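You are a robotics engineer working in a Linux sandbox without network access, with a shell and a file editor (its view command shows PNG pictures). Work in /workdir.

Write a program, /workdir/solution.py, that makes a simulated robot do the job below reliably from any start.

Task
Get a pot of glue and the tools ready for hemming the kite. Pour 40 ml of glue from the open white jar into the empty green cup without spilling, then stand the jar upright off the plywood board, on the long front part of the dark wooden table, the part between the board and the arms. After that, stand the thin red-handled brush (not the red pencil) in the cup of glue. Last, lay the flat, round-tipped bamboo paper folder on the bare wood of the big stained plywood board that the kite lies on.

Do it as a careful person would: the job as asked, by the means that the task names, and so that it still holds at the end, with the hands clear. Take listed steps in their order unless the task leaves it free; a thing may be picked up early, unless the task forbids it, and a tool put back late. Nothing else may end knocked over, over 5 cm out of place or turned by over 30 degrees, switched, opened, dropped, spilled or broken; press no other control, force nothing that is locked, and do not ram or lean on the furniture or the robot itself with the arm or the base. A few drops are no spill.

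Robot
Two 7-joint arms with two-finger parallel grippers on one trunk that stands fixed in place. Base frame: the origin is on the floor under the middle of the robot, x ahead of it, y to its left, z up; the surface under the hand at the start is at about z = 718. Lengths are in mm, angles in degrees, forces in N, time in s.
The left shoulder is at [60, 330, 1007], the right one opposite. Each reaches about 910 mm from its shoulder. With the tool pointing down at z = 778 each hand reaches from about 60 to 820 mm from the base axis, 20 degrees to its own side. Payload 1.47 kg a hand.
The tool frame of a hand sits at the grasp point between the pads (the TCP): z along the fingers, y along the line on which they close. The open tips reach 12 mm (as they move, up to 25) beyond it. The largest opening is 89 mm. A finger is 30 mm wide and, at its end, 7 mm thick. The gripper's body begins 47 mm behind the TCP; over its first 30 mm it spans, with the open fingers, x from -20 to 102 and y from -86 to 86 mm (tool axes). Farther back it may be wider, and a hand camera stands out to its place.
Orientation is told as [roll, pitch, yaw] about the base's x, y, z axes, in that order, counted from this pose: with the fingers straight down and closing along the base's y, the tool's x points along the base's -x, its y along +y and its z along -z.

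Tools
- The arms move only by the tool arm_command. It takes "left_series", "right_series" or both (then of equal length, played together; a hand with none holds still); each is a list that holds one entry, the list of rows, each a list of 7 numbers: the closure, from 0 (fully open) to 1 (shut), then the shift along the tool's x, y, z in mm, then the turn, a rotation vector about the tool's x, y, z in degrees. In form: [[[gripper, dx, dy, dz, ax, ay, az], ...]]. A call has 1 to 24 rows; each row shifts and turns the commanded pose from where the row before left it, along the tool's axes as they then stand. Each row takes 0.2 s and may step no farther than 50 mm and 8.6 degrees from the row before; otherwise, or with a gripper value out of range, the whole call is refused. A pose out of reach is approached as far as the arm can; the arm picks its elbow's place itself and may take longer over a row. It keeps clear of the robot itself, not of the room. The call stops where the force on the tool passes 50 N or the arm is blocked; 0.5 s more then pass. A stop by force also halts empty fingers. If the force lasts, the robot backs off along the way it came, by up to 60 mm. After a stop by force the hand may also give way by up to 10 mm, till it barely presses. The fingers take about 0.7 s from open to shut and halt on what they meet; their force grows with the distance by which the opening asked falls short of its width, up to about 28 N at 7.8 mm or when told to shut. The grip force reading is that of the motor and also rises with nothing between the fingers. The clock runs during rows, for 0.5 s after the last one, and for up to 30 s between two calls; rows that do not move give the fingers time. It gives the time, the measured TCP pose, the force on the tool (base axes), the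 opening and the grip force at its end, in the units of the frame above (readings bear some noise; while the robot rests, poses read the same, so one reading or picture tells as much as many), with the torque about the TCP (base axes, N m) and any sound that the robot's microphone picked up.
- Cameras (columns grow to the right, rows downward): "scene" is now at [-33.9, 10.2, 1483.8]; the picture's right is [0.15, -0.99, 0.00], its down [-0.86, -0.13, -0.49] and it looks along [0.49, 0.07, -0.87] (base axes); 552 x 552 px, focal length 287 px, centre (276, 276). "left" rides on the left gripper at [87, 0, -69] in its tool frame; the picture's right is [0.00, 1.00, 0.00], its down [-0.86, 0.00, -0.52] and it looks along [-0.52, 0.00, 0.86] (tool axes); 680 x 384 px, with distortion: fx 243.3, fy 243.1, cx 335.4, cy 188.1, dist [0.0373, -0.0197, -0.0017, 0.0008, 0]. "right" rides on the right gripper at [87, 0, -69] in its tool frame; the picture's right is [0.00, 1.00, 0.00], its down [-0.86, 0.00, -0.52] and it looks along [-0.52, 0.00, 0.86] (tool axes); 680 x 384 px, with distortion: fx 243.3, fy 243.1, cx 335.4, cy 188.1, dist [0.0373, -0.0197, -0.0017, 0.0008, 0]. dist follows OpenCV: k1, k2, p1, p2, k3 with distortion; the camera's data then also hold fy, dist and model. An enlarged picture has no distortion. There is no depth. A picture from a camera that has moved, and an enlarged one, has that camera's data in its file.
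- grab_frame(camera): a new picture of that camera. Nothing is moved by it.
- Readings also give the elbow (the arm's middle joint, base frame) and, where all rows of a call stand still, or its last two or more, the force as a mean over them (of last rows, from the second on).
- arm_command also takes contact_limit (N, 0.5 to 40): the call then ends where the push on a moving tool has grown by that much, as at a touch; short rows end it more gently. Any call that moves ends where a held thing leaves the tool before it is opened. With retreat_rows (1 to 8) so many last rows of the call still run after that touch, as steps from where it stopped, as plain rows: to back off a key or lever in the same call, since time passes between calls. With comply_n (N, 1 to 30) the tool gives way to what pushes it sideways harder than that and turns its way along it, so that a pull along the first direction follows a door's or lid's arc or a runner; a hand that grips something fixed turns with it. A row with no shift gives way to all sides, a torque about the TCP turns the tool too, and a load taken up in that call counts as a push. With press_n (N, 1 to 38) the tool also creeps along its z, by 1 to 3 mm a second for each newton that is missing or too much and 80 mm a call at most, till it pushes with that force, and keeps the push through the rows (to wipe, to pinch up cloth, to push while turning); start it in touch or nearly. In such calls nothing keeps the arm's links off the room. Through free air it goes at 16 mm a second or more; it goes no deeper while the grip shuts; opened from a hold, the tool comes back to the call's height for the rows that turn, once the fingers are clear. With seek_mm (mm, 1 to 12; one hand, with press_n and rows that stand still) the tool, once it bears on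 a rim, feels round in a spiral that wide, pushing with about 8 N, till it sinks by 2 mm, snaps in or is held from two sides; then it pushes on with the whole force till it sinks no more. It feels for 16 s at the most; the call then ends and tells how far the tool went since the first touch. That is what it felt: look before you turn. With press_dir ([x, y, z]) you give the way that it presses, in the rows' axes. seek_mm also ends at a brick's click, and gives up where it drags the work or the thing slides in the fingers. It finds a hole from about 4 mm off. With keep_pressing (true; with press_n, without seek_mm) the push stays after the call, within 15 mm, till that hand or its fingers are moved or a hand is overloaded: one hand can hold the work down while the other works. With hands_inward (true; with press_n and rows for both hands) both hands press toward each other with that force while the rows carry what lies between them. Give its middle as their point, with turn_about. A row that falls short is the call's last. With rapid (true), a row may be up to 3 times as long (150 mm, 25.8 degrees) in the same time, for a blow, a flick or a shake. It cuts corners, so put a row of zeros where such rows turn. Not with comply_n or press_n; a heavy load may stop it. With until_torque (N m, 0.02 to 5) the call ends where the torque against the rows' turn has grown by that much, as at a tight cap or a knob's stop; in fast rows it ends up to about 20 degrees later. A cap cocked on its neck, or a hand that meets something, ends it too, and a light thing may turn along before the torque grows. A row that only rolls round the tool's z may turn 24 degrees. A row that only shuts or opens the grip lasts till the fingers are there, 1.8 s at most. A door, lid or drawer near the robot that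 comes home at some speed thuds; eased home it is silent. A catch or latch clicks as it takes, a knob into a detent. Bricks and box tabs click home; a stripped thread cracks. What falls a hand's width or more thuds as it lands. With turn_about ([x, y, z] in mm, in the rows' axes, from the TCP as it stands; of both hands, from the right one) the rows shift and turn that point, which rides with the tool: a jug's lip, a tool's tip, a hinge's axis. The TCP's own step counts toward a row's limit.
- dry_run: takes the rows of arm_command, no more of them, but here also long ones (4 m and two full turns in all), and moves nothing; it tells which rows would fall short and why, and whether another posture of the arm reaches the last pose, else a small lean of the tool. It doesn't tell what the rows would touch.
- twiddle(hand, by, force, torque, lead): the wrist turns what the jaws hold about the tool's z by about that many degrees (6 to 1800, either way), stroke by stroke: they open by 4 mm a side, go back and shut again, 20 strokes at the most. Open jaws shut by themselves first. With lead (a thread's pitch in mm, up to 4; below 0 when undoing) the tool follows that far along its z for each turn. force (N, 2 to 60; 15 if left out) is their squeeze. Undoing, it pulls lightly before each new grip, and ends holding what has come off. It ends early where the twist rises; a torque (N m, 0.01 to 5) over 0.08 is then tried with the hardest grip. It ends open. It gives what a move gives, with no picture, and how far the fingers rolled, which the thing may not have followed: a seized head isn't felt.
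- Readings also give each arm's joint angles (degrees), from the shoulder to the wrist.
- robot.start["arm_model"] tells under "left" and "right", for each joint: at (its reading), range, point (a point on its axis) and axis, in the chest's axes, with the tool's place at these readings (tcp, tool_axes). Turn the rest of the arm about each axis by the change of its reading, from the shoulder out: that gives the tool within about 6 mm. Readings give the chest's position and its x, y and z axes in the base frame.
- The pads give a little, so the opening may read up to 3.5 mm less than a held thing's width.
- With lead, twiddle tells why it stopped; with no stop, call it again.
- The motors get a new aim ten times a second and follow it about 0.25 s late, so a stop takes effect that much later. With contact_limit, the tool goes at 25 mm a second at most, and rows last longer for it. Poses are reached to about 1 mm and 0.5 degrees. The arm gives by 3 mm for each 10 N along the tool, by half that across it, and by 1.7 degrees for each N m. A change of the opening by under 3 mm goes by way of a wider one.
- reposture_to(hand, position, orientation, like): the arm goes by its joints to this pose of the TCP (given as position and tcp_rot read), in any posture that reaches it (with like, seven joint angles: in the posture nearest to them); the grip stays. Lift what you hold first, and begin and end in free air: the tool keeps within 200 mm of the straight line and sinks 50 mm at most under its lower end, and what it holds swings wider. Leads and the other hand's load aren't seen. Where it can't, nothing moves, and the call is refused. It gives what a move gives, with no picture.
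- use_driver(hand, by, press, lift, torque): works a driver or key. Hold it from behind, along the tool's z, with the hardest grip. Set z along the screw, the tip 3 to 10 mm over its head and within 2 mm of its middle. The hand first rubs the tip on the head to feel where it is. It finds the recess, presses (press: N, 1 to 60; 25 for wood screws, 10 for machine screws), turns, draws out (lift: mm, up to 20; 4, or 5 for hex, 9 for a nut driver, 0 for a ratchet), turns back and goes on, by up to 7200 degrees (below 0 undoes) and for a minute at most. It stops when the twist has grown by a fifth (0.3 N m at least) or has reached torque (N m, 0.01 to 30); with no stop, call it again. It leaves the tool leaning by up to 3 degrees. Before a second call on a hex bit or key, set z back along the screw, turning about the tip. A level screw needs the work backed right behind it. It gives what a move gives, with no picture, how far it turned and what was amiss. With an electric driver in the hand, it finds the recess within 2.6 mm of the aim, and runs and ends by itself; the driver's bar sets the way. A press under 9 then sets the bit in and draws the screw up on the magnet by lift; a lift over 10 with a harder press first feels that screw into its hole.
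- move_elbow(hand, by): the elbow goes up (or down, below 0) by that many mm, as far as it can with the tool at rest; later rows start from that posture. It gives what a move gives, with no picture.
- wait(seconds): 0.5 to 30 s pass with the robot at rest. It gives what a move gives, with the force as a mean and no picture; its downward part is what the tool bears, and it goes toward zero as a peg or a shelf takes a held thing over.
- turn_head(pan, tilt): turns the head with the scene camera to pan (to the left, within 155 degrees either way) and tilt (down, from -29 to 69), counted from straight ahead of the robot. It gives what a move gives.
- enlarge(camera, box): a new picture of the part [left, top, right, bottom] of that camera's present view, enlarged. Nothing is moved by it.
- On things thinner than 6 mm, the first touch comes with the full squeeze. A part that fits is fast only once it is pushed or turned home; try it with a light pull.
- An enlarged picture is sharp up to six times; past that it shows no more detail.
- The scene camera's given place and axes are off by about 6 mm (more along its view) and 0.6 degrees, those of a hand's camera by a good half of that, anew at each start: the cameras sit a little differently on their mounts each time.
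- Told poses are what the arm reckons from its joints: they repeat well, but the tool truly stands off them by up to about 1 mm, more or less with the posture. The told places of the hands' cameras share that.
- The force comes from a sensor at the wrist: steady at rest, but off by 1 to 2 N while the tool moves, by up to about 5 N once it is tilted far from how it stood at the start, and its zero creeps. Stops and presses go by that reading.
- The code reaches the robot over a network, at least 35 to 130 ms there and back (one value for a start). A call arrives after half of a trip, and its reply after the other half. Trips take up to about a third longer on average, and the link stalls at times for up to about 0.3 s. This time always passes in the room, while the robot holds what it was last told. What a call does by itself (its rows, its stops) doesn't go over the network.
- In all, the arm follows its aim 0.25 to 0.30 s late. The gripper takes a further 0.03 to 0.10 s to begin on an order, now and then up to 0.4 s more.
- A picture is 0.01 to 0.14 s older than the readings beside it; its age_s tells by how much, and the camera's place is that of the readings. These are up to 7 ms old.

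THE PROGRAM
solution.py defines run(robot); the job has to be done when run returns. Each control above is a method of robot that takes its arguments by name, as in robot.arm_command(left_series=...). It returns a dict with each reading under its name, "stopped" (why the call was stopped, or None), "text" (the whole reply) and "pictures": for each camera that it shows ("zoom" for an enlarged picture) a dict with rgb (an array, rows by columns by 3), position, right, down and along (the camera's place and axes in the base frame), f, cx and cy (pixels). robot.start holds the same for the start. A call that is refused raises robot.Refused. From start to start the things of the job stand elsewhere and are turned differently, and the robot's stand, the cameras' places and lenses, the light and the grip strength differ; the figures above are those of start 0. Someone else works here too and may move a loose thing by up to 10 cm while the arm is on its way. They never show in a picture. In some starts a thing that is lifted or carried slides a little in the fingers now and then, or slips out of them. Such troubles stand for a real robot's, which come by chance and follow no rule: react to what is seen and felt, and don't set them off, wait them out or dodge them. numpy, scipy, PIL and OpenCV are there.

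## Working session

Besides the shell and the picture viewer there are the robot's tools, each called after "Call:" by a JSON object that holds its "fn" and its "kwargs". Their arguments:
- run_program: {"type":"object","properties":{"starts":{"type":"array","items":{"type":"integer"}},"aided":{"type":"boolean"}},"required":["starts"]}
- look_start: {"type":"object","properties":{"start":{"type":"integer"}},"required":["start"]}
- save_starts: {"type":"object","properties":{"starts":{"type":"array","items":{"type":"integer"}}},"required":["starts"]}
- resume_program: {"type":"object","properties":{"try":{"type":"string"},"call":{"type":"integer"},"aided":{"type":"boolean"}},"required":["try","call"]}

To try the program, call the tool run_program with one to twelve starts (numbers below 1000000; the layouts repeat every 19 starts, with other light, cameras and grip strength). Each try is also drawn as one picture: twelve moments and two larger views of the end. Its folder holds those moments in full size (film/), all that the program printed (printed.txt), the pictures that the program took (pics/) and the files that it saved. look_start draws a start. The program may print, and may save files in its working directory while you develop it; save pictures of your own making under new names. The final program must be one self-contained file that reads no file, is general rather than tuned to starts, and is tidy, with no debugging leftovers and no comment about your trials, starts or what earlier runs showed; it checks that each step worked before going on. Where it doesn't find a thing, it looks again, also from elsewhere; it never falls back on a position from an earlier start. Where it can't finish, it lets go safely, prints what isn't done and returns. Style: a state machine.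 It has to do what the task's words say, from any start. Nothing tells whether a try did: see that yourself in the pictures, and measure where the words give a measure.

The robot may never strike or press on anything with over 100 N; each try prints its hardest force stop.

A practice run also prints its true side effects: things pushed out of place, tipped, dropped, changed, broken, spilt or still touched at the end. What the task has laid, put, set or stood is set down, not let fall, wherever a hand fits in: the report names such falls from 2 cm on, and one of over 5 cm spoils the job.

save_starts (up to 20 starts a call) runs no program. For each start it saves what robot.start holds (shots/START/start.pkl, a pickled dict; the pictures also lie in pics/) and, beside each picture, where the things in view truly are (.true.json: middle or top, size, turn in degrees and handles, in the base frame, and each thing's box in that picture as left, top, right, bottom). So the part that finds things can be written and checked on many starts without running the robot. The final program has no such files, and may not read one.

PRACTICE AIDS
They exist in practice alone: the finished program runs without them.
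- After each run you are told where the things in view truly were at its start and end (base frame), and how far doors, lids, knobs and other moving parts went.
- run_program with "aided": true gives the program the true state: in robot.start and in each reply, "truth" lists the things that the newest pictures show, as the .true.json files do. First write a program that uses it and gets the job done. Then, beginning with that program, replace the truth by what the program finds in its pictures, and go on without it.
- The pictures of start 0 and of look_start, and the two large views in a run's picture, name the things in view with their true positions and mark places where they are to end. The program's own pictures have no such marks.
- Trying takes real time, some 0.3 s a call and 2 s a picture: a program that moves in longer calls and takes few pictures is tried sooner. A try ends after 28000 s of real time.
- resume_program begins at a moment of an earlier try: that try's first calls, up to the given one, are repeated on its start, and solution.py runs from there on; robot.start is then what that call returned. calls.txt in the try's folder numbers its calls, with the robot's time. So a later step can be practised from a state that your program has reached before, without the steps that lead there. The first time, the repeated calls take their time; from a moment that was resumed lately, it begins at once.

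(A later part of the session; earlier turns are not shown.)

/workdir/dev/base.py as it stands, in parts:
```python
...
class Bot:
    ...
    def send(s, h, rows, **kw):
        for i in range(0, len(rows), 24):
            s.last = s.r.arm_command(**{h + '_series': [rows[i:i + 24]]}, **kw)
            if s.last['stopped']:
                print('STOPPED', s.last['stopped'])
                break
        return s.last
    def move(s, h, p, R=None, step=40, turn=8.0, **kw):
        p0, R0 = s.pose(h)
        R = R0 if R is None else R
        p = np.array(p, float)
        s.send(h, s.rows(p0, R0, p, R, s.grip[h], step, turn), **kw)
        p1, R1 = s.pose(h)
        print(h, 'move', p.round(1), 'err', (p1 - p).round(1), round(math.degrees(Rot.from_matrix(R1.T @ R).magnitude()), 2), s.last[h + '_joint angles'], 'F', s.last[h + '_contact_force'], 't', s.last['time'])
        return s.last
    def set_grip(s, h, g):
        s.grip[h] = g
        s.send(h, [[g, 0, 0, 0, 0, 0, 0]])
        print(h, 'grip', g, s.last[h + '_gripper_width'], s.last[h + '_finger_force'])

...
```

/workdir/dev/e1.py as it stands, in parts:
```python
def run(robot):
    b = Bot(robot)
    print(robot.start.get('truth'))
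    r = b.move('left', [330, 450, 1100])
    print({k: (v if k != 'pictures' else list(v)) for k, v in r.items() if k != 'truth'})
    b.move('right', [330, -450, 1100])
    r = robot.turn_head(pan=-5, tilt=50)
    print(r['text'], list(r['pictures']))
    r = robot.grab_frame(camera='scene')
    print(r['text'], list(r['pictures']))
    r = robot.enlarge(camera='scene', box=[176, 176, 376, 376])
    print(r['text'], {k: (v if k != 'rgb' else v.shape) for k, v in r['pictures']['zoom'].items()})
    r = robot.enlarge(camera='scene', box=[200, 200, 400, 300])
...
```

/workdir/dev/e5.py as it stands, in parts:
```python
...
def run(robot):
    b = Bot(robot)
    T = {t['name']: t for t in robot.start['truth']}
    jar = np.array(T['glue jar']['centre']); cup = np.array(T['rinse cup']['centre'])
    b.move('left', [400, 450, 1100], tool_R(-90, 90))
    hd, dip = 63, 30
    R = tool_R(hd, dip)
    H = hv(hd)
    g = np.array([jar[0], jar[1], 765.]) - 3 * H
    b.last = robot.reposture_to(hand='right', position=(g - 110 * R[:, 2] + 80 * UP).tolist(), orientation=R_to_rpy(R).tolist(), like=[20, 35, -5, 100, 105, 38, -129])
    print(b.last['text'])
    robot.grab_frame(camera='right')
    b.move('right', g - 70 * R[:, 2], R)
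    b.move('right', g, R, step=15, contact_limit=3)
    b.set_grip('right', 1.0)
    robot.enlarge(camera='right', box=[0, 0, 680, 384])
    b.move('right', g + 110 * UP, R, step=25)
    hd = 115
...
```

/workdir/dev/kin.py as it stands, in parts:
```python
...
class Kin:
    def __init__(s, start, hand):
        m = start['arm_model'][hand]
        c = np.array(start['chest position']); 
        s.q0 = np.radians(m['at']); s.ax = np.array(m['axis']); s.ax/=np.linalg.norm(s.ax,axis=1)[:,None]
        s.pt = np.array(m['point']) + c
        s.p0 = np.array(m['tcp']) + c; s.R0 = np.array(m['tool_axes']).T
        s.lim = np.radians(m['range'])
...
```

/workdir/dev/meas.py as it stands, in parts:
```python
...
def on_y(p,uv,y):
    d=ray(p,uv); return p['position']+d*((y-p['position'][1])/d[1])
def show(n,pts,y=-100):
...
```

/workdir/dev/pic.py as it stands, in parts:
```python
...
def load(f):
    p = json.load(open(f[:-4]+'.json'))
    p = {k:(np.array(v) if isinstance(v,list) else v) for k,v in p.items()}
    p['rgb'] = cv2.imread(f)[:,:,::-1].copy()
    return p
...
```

View /workdir/pics/a.png

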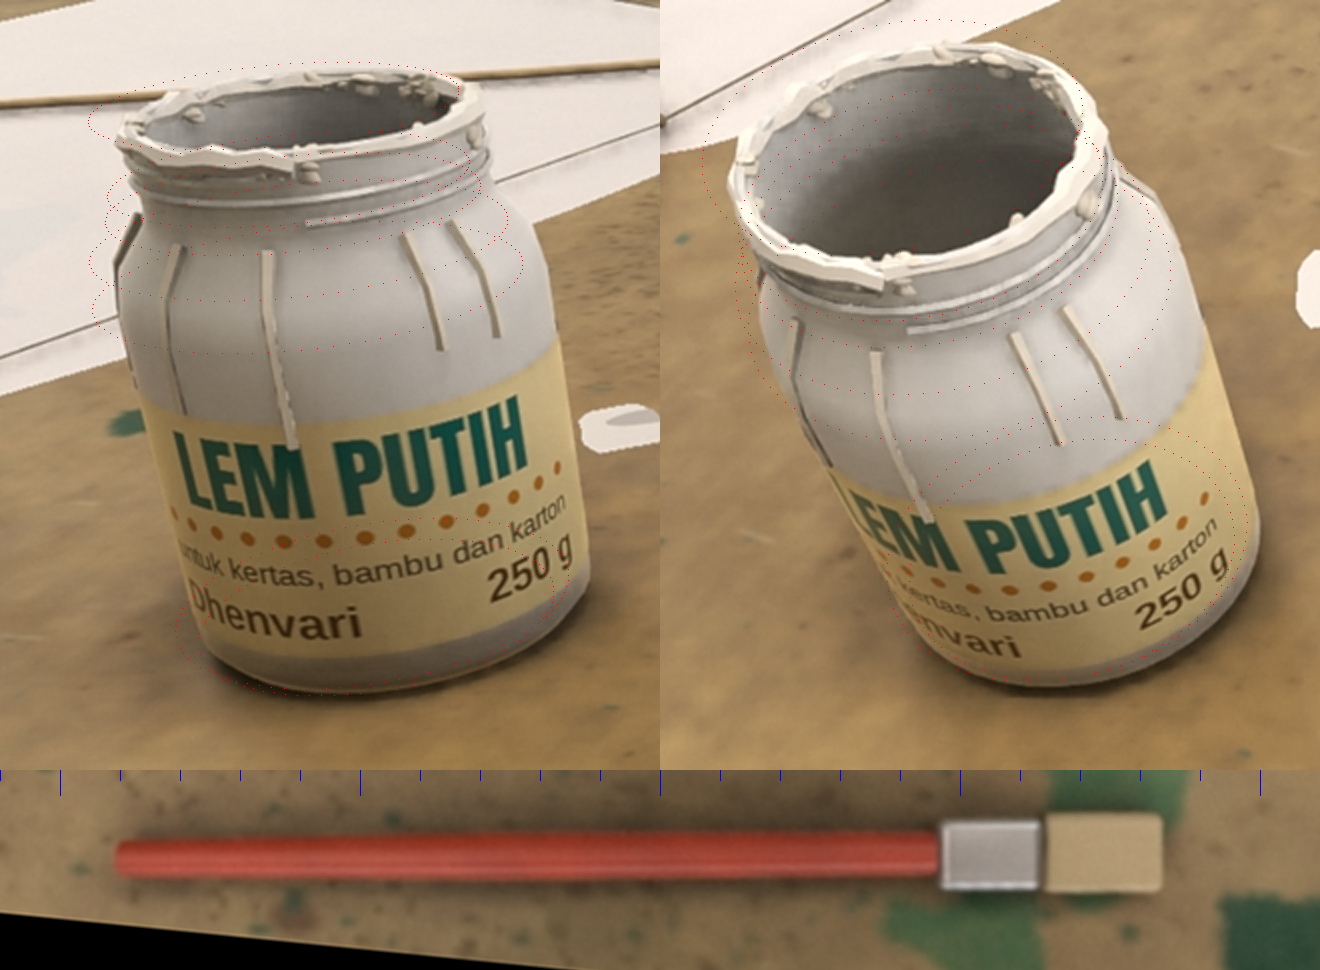

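```bash
mkdir -p /workdir/dev/src; cd /workdir/dev/src; cat > a_head.py <<'EOF'
"""Pour 40 ml of glue into the cup, put the jar down, stand the brush in the cup, lay the folder on the board.

The head camera finds the things, the hand cameras confirm them from close by, and the amount
poured is read from the level of the glue in the cup.  Lengths are in mm, angles in degrees.
"""
import math
from collections import namedtuple

import cv2
import numpy as np
from scipy import ndimage
from scipy.optimize import least_squares
from scipy.spatial.transform import Rotation

TABLE_Z = 718.0
BOARD_Z = 720.0

JAR_HEIGHT = 92.0
JAR_RADIUS = 33.5
JAR_MOUTH = 28.3
JAR_GRIP_HEIGHT = 43.0

CUP_HEIGHT = 85.0
CUP_RIM = 38.3
CUP_FOOT = 31.0
CUP_FLOOR = 3.5
CUP_BORE_FLOOR = 29.7
CUP_BORE_TOP = 36.8

BRUSH_LENGTH = 173.0
BRUSH_HANDLE = 137.0
BRUSH_GRIP = 36.0

FOLDER_LENGTH = 149.0
FOLDER_WIDTH = 22.0

GLUE_ML = 40.0

UP = np.array([0.0, 0.0, 1.0])
TOOL_DOWN = np.diag([-1.0, 1.0, -1.0])

Pose = namedtuple("Pose", "p R")


class Setback(Exception):
    """A step did not work out; the state machine decides what to try next."""


# ---------------------------------------------------------------- geometry

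def unit(v):
    return v / np.linalg.norm(v)


def level(heading):
    """The horizontal unit vector of a heading."""
    return np.array([math.cos(math.radians(heading)), math.sin(math.radians(heading)), 0.0])


def heading_of(v):
    return math.degrees(math.atan2(v[1], v[0]))


def wrap(angle):
    return (angle + 180.0) % 360.0 - 180.0


def at_height(point, z):
    return np.array([point[0], point[1], z])


def apart(a, b):
    """The horizontal distance of two points."""
    return math.hypot(a[0] - b[0], a[1] - b[1])


def tool_axes(heading, dip):
    """Fingers along `heading`, sunk by `dip`, closing horizontally, the camera on top."""
    ahead, s, c = level(heading), math.sin(math.radians(dip)), math.cos(math.radians(dip))
    x, z = ahead * s + UP * c, ahead * c - UP * s
    return np.column_stack([x, np.cross(z, x), z])


def turn_vector(R):
    return Rotation.from_matrix(R).as_rotvec()


def angle_between(Ra, Rb):
    return math.degrees(np.linalg.norm(turn_vector(Ra.T @ Rb)))


def shifted(pose, by):
    return Pose(pose.p + by, pose.R)


def subdivide(start, poses, step, turn):
    """The poses of a path from `start`, no two farther apart than `step` and `turn`."""
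    path = []
    for goal in poses:
        spin = turn_vector(start.R.T @ goal.R)
        count = max(np.linalg.norm(goal.p - start.p) / step, math.degrees(np.linalg.norm(spin)) / turn)
        count = max(1, math.ceil(count - 0.02))
        for k in np.arange(1, count + 1) / count:
            path.append(Pose(start.p + (goal.p - start.p) * k, start.R @ Rotation.from_rotvec(spin * k).as_matrix()))
        start = goal
    return path


def circle(centre, radius, angles):
    """Points of a horizontal circle; radius and angles (radians) broadcast."""
    ring = np.stack([np.cos(angles), np.sin(angles), np.zeros_like(angles)], -1)
    return np.asarray(centre) + np.asarray(radius)[..., None] * ring


def box_around(centre, half, low, high):
    return np.array([[centre[0] + i * half, centre[1] + j * half, z]
                     for i in (-1, 1) for j in (-1, 1) for z in (low, high)])


EOF
cat > c_arm.py <<'EOF'
# ---------------------------------------------------------------- arms

def hand_spheres(opening):
    """The hand as spheres (x, y, z, radius) in the tool frame."""
    spheres = [(0, 0, -72, 26), (-42, 0, -97, 22), (93, 0, -76, 20), (65, 0, -105, 12),
               (0, 0, -180, 42), (0, 0, -225, 45), (0, 0, -262, 48)]
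    for s in (-1, 1):
        spheres += [(0, s * (opening / 2 + 2), z, 14) for z in (8, -10, -26)]
        spheres += [(0, s * (40 + 0.36 * opening), -58, 15), (0, s * (24 + 0.42 * opening), -38, 14),
                    (12, s * 40, -59, 14), (-12, s * 40, -59, 14),
                    (0, s * 28, -72, 26), (0, s * 22, -105, 33), (0, s * 15, -135, 38)]
    return np.array(spheres, float)


def clearance(poses, spheres, columns):
    """The least gap between spheres carried through the poses and upright columns (x, y, radius, top)."""
    columns = np.asarray(columns, float).reshape(-1, 4)
    gap = 1000.0
    for pose in poses if len(columns) else []:
        centres = pose.p + spheres[:, :3] @ pose.R.T
        beside = np.linalg.norm(centres[:, None, :2] - columns[:, :2], axis=2) - columns[:, 2]
        above = centres[:, 2:3] - columns[:, 3]
        gap = min(gap, (np.hypot(np.maximum(beside, 0), np.maximum(above, 0)) - spheres[:, 3:]).min())
    return gap


class Link:
    """The robot, with its latest readings."""

    def __init__(self, robot):
        self.robot = robot
        self.readings = dict(robot.start)

    def call(self, control, **arguments):
        try:
            reply = getattr(self.robot, control)(**arguments)
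        except self.robot.Refused as refusal:
            raise Setback(f"{control} was refused: {refusal}") from None
        self.readings.update(reply)
        return reply

    def enlarge(self, camera, frame, points):
        """An enlarged picture of the part of the camera's view that holds the points."""
        height, width = frame.rgb.shape[:2]
        uv = frame.project(points)
        low = np.clip(uv.min(0), 0, [width - 40, height - 40])
        high = np.clip(uv.max(0), low + 40, [width, height])
        box = [int(v) for v in (*low, *high)]
        return Picture(self.call("enlarge", camera=camera, box=box)["pictures"]["zoom"])


class Arm:
    """One arm: its kinematics, its moves, its gripper and its camera."""

    FULL_OPENING = 89.0

    def __init__(self, link, name):
        self.link, self.name = link, name
        self.side = 1 if name == "left" else -1
        start = link.robot.start
        model, chest = start["arm_model"][name], np.array(start["chest position"])
        self.rest = np.radians(model["at"])
        self.limits = np.radians(model["range"])
        self.axes = np.array([unit(np.array(axis)) for axis in model["axis"]])
        self.crosses = np.array([np.cross(np.eye(3), axis) for axis in self.axes])
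        self.points = np.array(model["point"]) + chest
        self.home = Pose(np.array(model["tcp"]) + chest, np.array(model["tool_axes"]).T)
        self.shoulder = self.points[1]
        self.closure = 0.0
        self.lens = Picture(start["pictures"][name])
        self.lens_place = self.pose.R.T @ (self.lens.position - self.pose.p)
        self.lens_axes = self.pose.R.T @ self.lens.axes

    def reading(self, what):
        return self.link.readings[f"{self.name}_{what}"]

    @property
    def pose(self):
        turned = Rotation.from_euler("xyz", self.reading("tcp_rot"), degrees=True).as_matrix()
        return Pose(np.array(self.reading("position"), float), turned @ TOOL_DOWN)

    @property
    def joints(self):
        return np.radians(self.reading("joint angles"))

    @property
    def opening(self):
        return self.reading("gripper_width")

    def bearing(self, point):
        return heading_of(point - self.shoulder)

    def forward(self, q):
        """The tool's pose and its Jacobian at the joint angles q."""
        R, t = np.eye(3), np.zeros(3)
        axes, points = np.empty((7, 3)), np.empty((7, 3))
        for i, angle in enumerate(q - self.rest):
            axes[i], points[i] = R @ self.axes[i], R @ self.points[i] + t
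            K = self.crosses[i]
            R = R @ (np.eye(3) + math.sin(angle) * K + (1 - math.cos(angle)) * K @ K)
            t = points[i] - R @ self.points[i]
        pose = Pose(R @ self.home.p + t, R @ self.home.R)
        return pose, np.vstack([np.cross(axes, pose.p - points).T / 300, axes.T])

    def solve(self, goal, q, rounds, weights=np.ones(7)):
        """Joint angles near q that reach the goal with some travel to spare, or None."""
        for _ in range(rounds):
            pose, J = self.forward(q)
            error = np.r_[(goal.p - pose.p) / 300, turn_vector(goal.R @ pose.R.T)]
            if np.linalg.norm(error) < 2e-3:
                q = np.radians(wrap(np.degrees(q)))
                spare = np.degrees(np.minimum(q - self.limits[:, 0], self.limits[:, 1] - q))
                return q if spare.min() > 8 and spare[3] > 33 else None
            step = weights * (J.T @ np.linalg.solve((J * weights) @ J.T + 1e-3 * np.eye(6), error))
            q = q + step * min(1.0, 0.4 / np.abs(step).max())
        return None

    def posture(self, goal):
        """A posture for the goal with the elbow up and the wrist bent its roomy way, or None."""
        swing = -self.side * self.bearing(goal.p)
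        weights = np.array([1, 1, 0.1, 1, 1, 1, 4.0])
        for roll in (0, 80, -80):
            q = self.solve(goal, np.radians([swing, 30, 0, 95, roll, 60, -1.5 * roll]), 40, weights)
            if q is not None and math.degrees(q[5]) > 12 and abs(math.degrees(q[2])) < 60:
                return q
        return None

    def trace(self, q, poses):
        """The posture after following the poses from q, or None where the arm could not."""
        if q is None:
            return None
        for pose in subdivide(self.forward(q)[0], poses, 50, 12):
            reached = self.solve(pose, q, 12)
            if reached is None or np.abs(reached - q).max() > 1.0:
                return None
            q = reached
        return q

    def rows(self, path):
        rows, last = [], self.pose
        for pose in path:
            spin = np.degrees(turn_vector(last.R.T @ pose.R))
            rows.append([self.closure, *(last.R.T @ (pose.p - last.p)).tolist(), *spin.tolist()])
            last = pose
        return rows

    def send(self, rows, **options):
        return self.link.call("arm_command", **{f"{self.name}_series": [rows]}, **options)["stopped"]

    def move(self, *poses, step=40.0, turn=8.0, **options):
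        """Follow the poses in straight lines and make sure of arriving."""
        path = subdivide(self.pose, poses, step, turn)
        for first in range(0, len(path), 24):
            stopped = self.send(self.rows(path[first:first + 24]), **options)
            if stopped:
                raise Setback(f"the {self.name} arm was stopped: {stopped}")
        self.expect(poses[-1])

    def expect(self, goal):
        pose = self.pose
        if np.linalg.norm(pose.p - goal.p) > 6 or angle_between(pose.R, goal.R) > 3:
            raise Setback(f"the {self.name} arm fell short of its goal")

    def touch(self, by, force):
        """Creep along `by` until the tool meets something; tell whether it did."""
        path = subdivide(self.pose, [shifted(self.pose, by)], max(1.0, np.linalg.norm(by) / 24), 8)
        return bool(self.send(self.rows(path), contact_limit=force))

    def swing_to(self, goal, q):
        """Go to the goal in the posture q; both ends must be well above everything."""
        orientation = Rotation.from_matrix(goal.R @ TOOL_DOWN).as_euler("xyz", degrees=True)
        stopped = self.link.call("reposture_to", hand=self.name, position=goal.p.tolist(),
                                 orientation=orientation.tolist(), like=np.degrees(q).tolist())["stopped"]
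        if stopped:
            raise Setback(f"the {self.name} arm was stopped: {stopped}")
        self.expect(goal)

    def set_opening(self, opening):
        self.closure = float(np.clip(1 - opening / self.FULL_OPENING, 0, 1))
        self.send([[self.closure, 0, 0, 0, 0, 0, 0]])

    def look(self, points):
        """An enlarged picture of the points from the hand's camera."""
        pose = self.pose
        self.lens.position, self.lens.axes = pose.p + pose.R @ self.lens_place, pose.R @ self.lens_axes
        return self.link.enlarge(self.name, self.lens, points)

    def viewing_pose(self, target, heading, dip, distance):
        """The tool pose that puts the target in the upper middle of the camera's view."""
        R = tool_axes(heading, dip)
        sight = R @ self.lens_axes @ unit(np.array([0.0, -0.15, 1.0]))
        return Pose(target - distance * sight - R @ self.lens_place, R)


EOF
cat > b0_pic.py <<'EOF'
# ---------------------------------------------------------------- pictures

class Picture:
    """A pinhole picture that is sampled at points of the room."""

    def __init__(self, shot):
        self.rgb = np.asarray(shot["rgb"], np.float32)
        self.position = np.array(shot["position"], float)
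        self.axes = np.column_stack([shot["right"], shot["down"], shot["along"]]).astype(float)
        self.f = float(shot["f"])
        self.centre = np.array([shot["cx"], shot["cy"]], float)

    def project(self, points):
        local = (np.asarray(points) - self.position) @ self.axes
        return self.centre + self.f * local[..., :2] / np.maximum(local[..., 2:], 1.0)


EOF
cd /workdir/dev; cat > t1.py <<'EOF'
import pickle, time, types
src=''.join(open('/workdir/dev/src/'+n).read() for n in ('a_head.py','b0_pic.py','c_arm.py'))
exec(src)
robot=types.SimpleNamespace(start=pickle.load(open('/workdir/shots/0/start.pkl','rb')))
L=Link(robot); A={n:Arm(L,n) for n in ('left','right')}
def f(q): return '      --      ' if q is None else str(np.degrees(q).round().astype(int).tolist())
t=time.time()
for n,a in A.items():
    print(a.lens_place.round(1), np.abs(a.forward(a.joints)[0].p-a.pose.p).max())
    for jar in [(817,-104),(808,20),(614,0),(780,100)]:
        j=np.array([*jar,763.])
        for turn in (1,-1):
            print(n,jar,turn,*[f(a.posture(Pose(j,tool_axes(a.bearing(j)-a.side*turn*o,22)))) for o in (15,30,45)])
print(time.time()-t)
a=A['right']
for xy in [(718,-416),(682,33),(690,-75),(230,-267),(239,-169),(511,93),(650,-130),(720,-100),(780,-300)]:
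    print(xy,*[f(a.posture(Pose(np.array([*xy,742.]),tool_axes(h,90)))) for h in (-90,0,90,140)])
EOF
python3 t1.py
```

```text
[ 85.2  -0.8 -69.5] 0.25706051076033987
left (817, -104) 1       --             --             --      
left (817, -104) -1       --             --             --      
left (808, 20) 1 [21, 66, 0, 64, 138, 23, -147] [8, 70, 17, 62, 100, 27, -134] [8, 76, 11, 50, 81, 45, -119]
left (808, 20) -1 [27, 67, -5, 63, -137, 21, 150] [37, 70, -17, 62, -100, 27, 134] [37, 76, -11, 50, -81, 45, 119]
left (614, 0) 1       --       [10, 43, 13, 110, 126, 43, -162] [9, 46, 9, 104, 102, 51, -150]
left (614, 0) -1       --       [52, 43, -13, 110, -126, 43, 162] [52, 46, -9, 104, -102, 51, 150]
left (780, 100) 1 [15, 55, 0, 84, 147, 31, -157] [0, 59, 16, 80, 113, 31, -147] [0, 63, 11, 73, 91, 45, -133]
left (780, 100) -1 [23, 56, -3, 84, -147, 29, 160] [35, 59, -16, 80, -113, 31, 148] [35, 63, -11, 73, -91, 45, 133]
[ 86.2  -0.2 -70.8] 0.14182326854967187
right (817, -104) 1 [15, 62, 0, 72, 142, 26, -152] [1, 65, 17, 69, 106, 28, -140] [1, 71, 11, 60, 85, 45, -125]
right (817, -104) -1 [21, 62, -4, 71, -142, 24, 155] [32, 65, -17, 69, -106, 28, 140] [32, 71, -11, 60, -85, 45, 125]
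right (808, 20) 1 [24, 71, 0, 56, 134, 20, -141] [12, 74, 17, 55, 95, 26, -128] [12, 83, 11, 39, 76, 46, -112]
right (808, 20) -1 [29, 71, -6, 55, -131, 18, 145] [38, 74, -17, 55, -95, 26, 128] [38, 83, -11, 39, -76, 46, 112]
right (614, 0) 1       --       [10, 43, 13, 110, 126, 43, -162] [9, 46, 9, 104, 102, 51, -150]
right (614, 0) -1       --       [52, 43, -13, 110, -126, 43, 162] [52, 46, -9, 104, -102, 51, 150]
right (780, 100) 1 [31, 75, 0, 50, 128, 18, -135] [19, 78, 16, 48, 90, 26, -122]       --      
right (780, 100) -1 [34, 75, -8, 48, -125, 15, 139] [42, 78, -16, 48, -90, 26, 122]       --      
0.2324211597442627
(718, -416) [-7, 54, -1, 73, 1, 53, 82] [-7, 54, 0, 73, 0, 53, -7] [-8, 54, 1, 73, -1, 52, -97] [-8, 54, 2, 73, -2, 52, -147]
(682, 33) [31, 74, -1, 37, 1, 69, 120] [30, 74, 0, 37, 0, 69, 30] [30, 74, 1, 37, -1, 69, -60] [30, 74, 1, 37, -1, 69, -109]
(690, -75) [23, 58, -1, 66, 1, 56, 111] [22, 58, 0, 66, 0, 56, 22] [22, 58, 1, 66, -1, 56, -68] [21, 58, 1, 66, -1, 56, -117]
(230, -267)       --             --             --             --      
(239, -169)       --             --             --             --      
(511, 93) [44, 45, -1, 90, 1, 45, 132] [44, 45, 0, 90, 0, 45, 43] [43, 45, 0, 90, 0, 45, -47] [42, 45, 1, 90, -1, 45, -96]
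(650, -130) [20, 46, -1, 88, 1, 46, 108] [19, 46, 0, 88, 0, 46, 19] [18, 46, 1, 88, -1, 46, -71] [18, 46, 1, 88, -1, 46, -121]
(720, -100) [20, 64, -1, 55, 1, 61, 109] [19, 64, 0, 56, 0, 61, 19] [19, 64, 1, 55, -1, 61, -70] [19, 64, 1, 55, -1, 61, -120]
(780, -300) [3, 74, -1, 36, 1, 69, 92] [2, 74, 0, 36, 0, 69, 2] [2, 74, 1, 36, -1, 70, -87] [2, 74, 1, 36, -1, 70, -137]
```

```bash
cd /workdir/dev; cat > t2.py <<'EOF'
import pickle, time, types
src=''.join(open('/workdir/dev/src/'+n).read() for n in ('a_head.py','b0_pic.py','c_arm.py'))
exec(src)
for i in range(0,19,3):
    robot=types.SimpleNamespace(start=pickle.load(open(f'/workdir/shots/{i}/start.pkl','rb')))
    L=Link(robot); A={n:Arm(L,n) for n in ('left','right')}
    print(i,[(a.lens_place.round(1).tolist(),a.lens_axes[:,2].round(4).tolist()) for a in A.values()])
def f(q): return '      --      ' if q is None else str(np.degrees(q).round().astype(int).tolist())
a=A['right']
for xy in [(230,-267),(239,-169),(264,-219),(280,-97),(322,-359),(311,-230)]:
  for z in (742,900):
    g=Pose(np.array([*xy,z*1.]),tool_axes(20,90)); sw=a.bearing(g.p)
    print(xy,z,round(apart(g.p,a.shoulder)),*[f(a.solve(g,np.radians(s),60,np.array([1,1,w,1,1,1,4.]))) for s,w in (([sw,-20,0,150,0,20,0],.1),([sw+40,0,-40,150,-60,30,60],1),([sw-40,0,40,150,60,30,-60],1))])
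a=A['left']
for xy in [(230,-267),(239,-169),(322,-359),(640,-60),(640,-90),(680,-10)]:
    print(xy,f(a.posture(Pose(np.array([*xy,742.]),tool_axes(20,90)))))
EOF
python3 t2.py
```

```text
0 [([85.2, -0.8, -69.5], [-0.5178, 0.0006, 0.8555]), ([86.2, -0.2, -70.8], [-0.5173, 0.0012, 0.8558])]
3 [([86.2, 1.3, -68.7], [-0.5164, 0.0007, 0.8563]), ([86.6, 0.3, -70.5], [-0.5169, 0.0007, 0.856])]
6 [([85.2, -0.2, -69.1], [-0.5166, 0.0, 0.8562]), ([86.6, -0.1, -70.5], [-0.5163, -0.0002, 0.8565])]
9 [([87.7, -0.2, -68.8], [-0.5192, 0.0, 0.8547]), ([86.7, -0.1, -70.3], [-0.5186, -0.0003, 0.855])]
12 [([88.1, 1.0, -68.9], [-0.5182, -0.0006, 0.8553]), ([87.1, 0.3, -70.7], [-0.5185, -0.0001, 0.8551])]
15 [([87.7, -0.2, -69.4], [-0.5163, -0.0008, 0.8564]), ([86.9, 0.0, -70.7], [-0.5164, -0.0008, 0.8564])]
18 [([88.1, -0.3, -69.0], [-0.5172, 0.0014, 0.8559]), ([86.8, 0.0, -70.6], [-0.5162, 0.0009, 0.8564])]
(230, -267) 742 181       --             --             --      
(230, -267) 900 181       --             --             --      
(239, -169) 742 241       --             --             --      
(239, -169) 900 241       --             --             --      
(264, -219) 742 232       --             --             --      
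(264, -219) 900 232       --             --             --      
(280, -97) 742 320       --             --             --      
(280, -97) 900 320       --             --             --      
(322, -359) 742 264       --             --             --      
(322, -359) 900 264       --             --             --      
(311, -230) 742 270       --             --             --      
(311, -230) 900 270       --             --             --      
(230, -267) [75, 46, -1, 89, 1, 45, 94]
(239, -169) [71, 32, -1, 114, 1, 34, 90]
(322, -359)       --      
(640, -60) [34, 64, -1, 56, 1, 61, 54]
(640, -90) [36, 71, -1, 42, 1, 67, 56]
(680, -10) [29, 67, 0, 50, 1, 63, 49]
```

```bash
cd /workdir/dev; sed -i 's/return q if spare.min() > 8 and spare\[3\] > 33 else None/return q if spare.min() > 8 and math.degrees(q[3]) > 30 else None/' src/c_arm.py; python3 t2.py | sed -n 8,19p
```

```text
(230, -267) 742 181       --             --             --      
(230, -267) 900 181       --       [51, -73, -29, 171, -28, 80, 27] [-11, -73, 29, 171, 28, 80, -27]
(239, -169) 742 241       --             --             --      
(239, -169) 900 241 [42, -45, 0, 165, 0, 60, 22] [77, -53, -34, 164, -29, 67, 47] [5, -54, 36, 163, 31, 68, -5]
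(264, -219) 742 232       --             --             --      
(264, -219) 900 232 [28, -48, 0, 166, 0, 61, 8] [64, -56, -34, 165, -30, 69, 35] [-7, -56, 35, 165, 30, 69, -18]
(280, -97) 742 320 [46, 4, 1, 159, 0, 16, 27] [85, 5, -36, 159, 11, 17, 19] [6, 5, 38, 159, -12, 17, 35]
(280, -97) 900 320 [46, -25, 1, 152, 0, 52, 26] [87, -31, -39, 151, -23, 56, 45] [3, -33, 42, 151, 25, 57, 6]
(322, -359) 742 264 [-6, -4, -1, 170, 0, 14, -26] [41, -6, -54, 170, -21, 15, -12] [-49, -6, 48, 170, 17, 14, -38]
(322, -359) 900 264 [-6, -39, 0, 162, 0, 57, -26] [33, -48, -38, 160, -30, 64, -1] [-43, -47, 36, 160, 28, 63, -50]
(311, -230) 742 270 [22, -3, 0, 169, 0, 14, 2] [69, -5, -51, 169, -15, 14, 12] [-26, -5, 52, 169, 15, 14, -8]
(311, -230) 900 270 [22, -37, 0, 161, 0, 56, 2] [60, -45, -37, 159, -29, 63, 26] [-17, -45, 37, 159, 29, 63, -23]
```

```bash
cd /workdir; ls; ls dev dev/src runs; cat dev/src/a_head.py dev/src/b0_pic.py
```

```text
dev
pics
runs
shots
solution.py
start0
dev:
base.py
crop.py
cupfit.py
e1.py
e2.py
e3.py
e4a.py
e5.py
e6.py
k2.py
kin.py
meas.py
mont.py
pic.py
src
t1.py
t2.py

dev/src:
a_head.py
b0_pic.py
c_arm.py

runs:
002_start0
003_start0
004_start0
005_start0
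006_start0
007_start0
"""Pour 40 ml of glue into the cup, put the jar down, stand the brush in the cup, lay the folder on the board.

The head camera finds the things, the hand cameras confirm them from close by, and the amount
poured is read from the level of the glue in the cup.  Lengths are in mm, angles in degrees.
"""
import math
from collections import namedtuple

import cv2
import numpy as np
from scipy import ndimage
from scipy.optimize import least_squares
from scipy.spatial.transform import Rotation

TABLE_Z = 718.0
BOARD_Z = 720.0

JAR_HEIGHT = 92.0
JAR_RADIUS = 33.5
JAR_MOUTH = 28.3
JAR_GRIP_HEIGHT = 43.0

CUP_HEIGHT = 85.0
CUP_RIM = 38.3
CUP_FOOT = 31.0
CUP_FLOOR = 3.5
CUP_BORE_FLOOR = 29.7
CUP_BORE_TOP = 36.8

BRUSH_LENGTH = 173.0
BRUSH_HANDLE = 137.0
BRUSH_GRIP = 36.0

FOLDER_LENGTH = 149.0
FOLDER_WIDTH = 22.0

GLUE_ML = 40.0

UP = np.array([0.0, 0.0, 1.0])
TOOL_DOWN = np.diag([-1.0, 1.0, -1.0])

Pose = namedtuple("Pose", "p R")


class Setback(Exception):
    """A step did not work out; the state machine decides what to try next."""


# ---------------------------------------------------------------- geometry

def unit(v):
    return v / np.linalg.norm(v)


def level(heading):
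    """The horizontal unit vector of a heading."""
    return np.array([math.cos(math.radians(heading)), math.sin(math.radians(heading)), 0.0])


def heading_of(v):
    return math.degrees(math.atan2(v[1], v[0]))


def wrap(angle):
    return (angle + 180.0) % 360.0 - 180.0


def at_height(point, z):
    return np.array([point[0], point[1], z])


def apart(a, b):
    """The horizontal distance of two points."""
    return math.hypot(a[0] - b[0], a[1] - b[1])


def tool_axes(heading, dip):
    """Fingers along `heading`, sunk by `dip`, closing horizontally, the camera on top."""
    ahead, s, c = level(heading), math.sin(math.radians(dip)), math.cos(math.radians(dip))
    x, z = ahead * s + UP * c, ahead * c - UP * s
    return np.column_stack([x, np.cross(z, x), z])


def turn_vector(R):
    return Rotation.from_matrix(R).as_rotvec()


def angle_between(Ra, Rb):
    return math.degrees(np.linalg.norm(turn_vector(Ra.T @ Rb)))


def shifted(pose, by):
    return Pose(pose.p + by, pose.R)


def subdivide(start, poses, step, turn):
    """The poses of a path from `start`, no two farther apart than `step` and `turn`."""
    path = []
    for goal in poses:
        spin = turn_vector(start.R.T @ goal.R)
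        count = max(np.linalg.norm(goal.p - start.p) / step, math.degrees(np.linalg.norm(spin)) / turn)
        count = max(1, math.ceil(count - 0.02))
        for k in np.arange(1, count + 1) / count:
            path.append(Pose(start.p + (goal.p - start.p) * k, start.R @ Rotation.from_rotvec(spin * k).as_matrix()))
        start = goal
    return path


def circle(centre, radius, angles):
    """Points of a horizontal circle; radius and angles (radians) broadcast."""
    ring = np.stack([np.cos(angles), np.sin(angles), np.zeros_like(angles)], -1)
    return np.asarray(centre) + np.asarray(radius)[..., None] * ring


def box_around(centre, half, low, high):
    return np.array([[centre[0] + i * half, centre[1] + j * half, z]
                     for i in (-1, 1) for j in (-1, 1) for z in (low, high)])


# ---------------------------------------------------------------- pictures

class Picture:
    """A pinhole picture that is sampled at points of the room."""

    def __init__(self, shot):
        self.rgb = np.asarray(shot["rgb"], np.float32)
        self.position = np.array(shot["position"], float)
        self.axes = np.column_stack([shot["right"], shot["down"], shot["along"]]).astype(float)
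        self.f = float(shot["f"])
        self.centre = np.array([shot["cx"], shot["cy"]], float)

    def project(self, points):
        local = (np.asarray(points) - self.position) @ self.axes
        return self.centre + self.f * local[..., :2] / np.maximum(local[..., 2:], 1.0)
```

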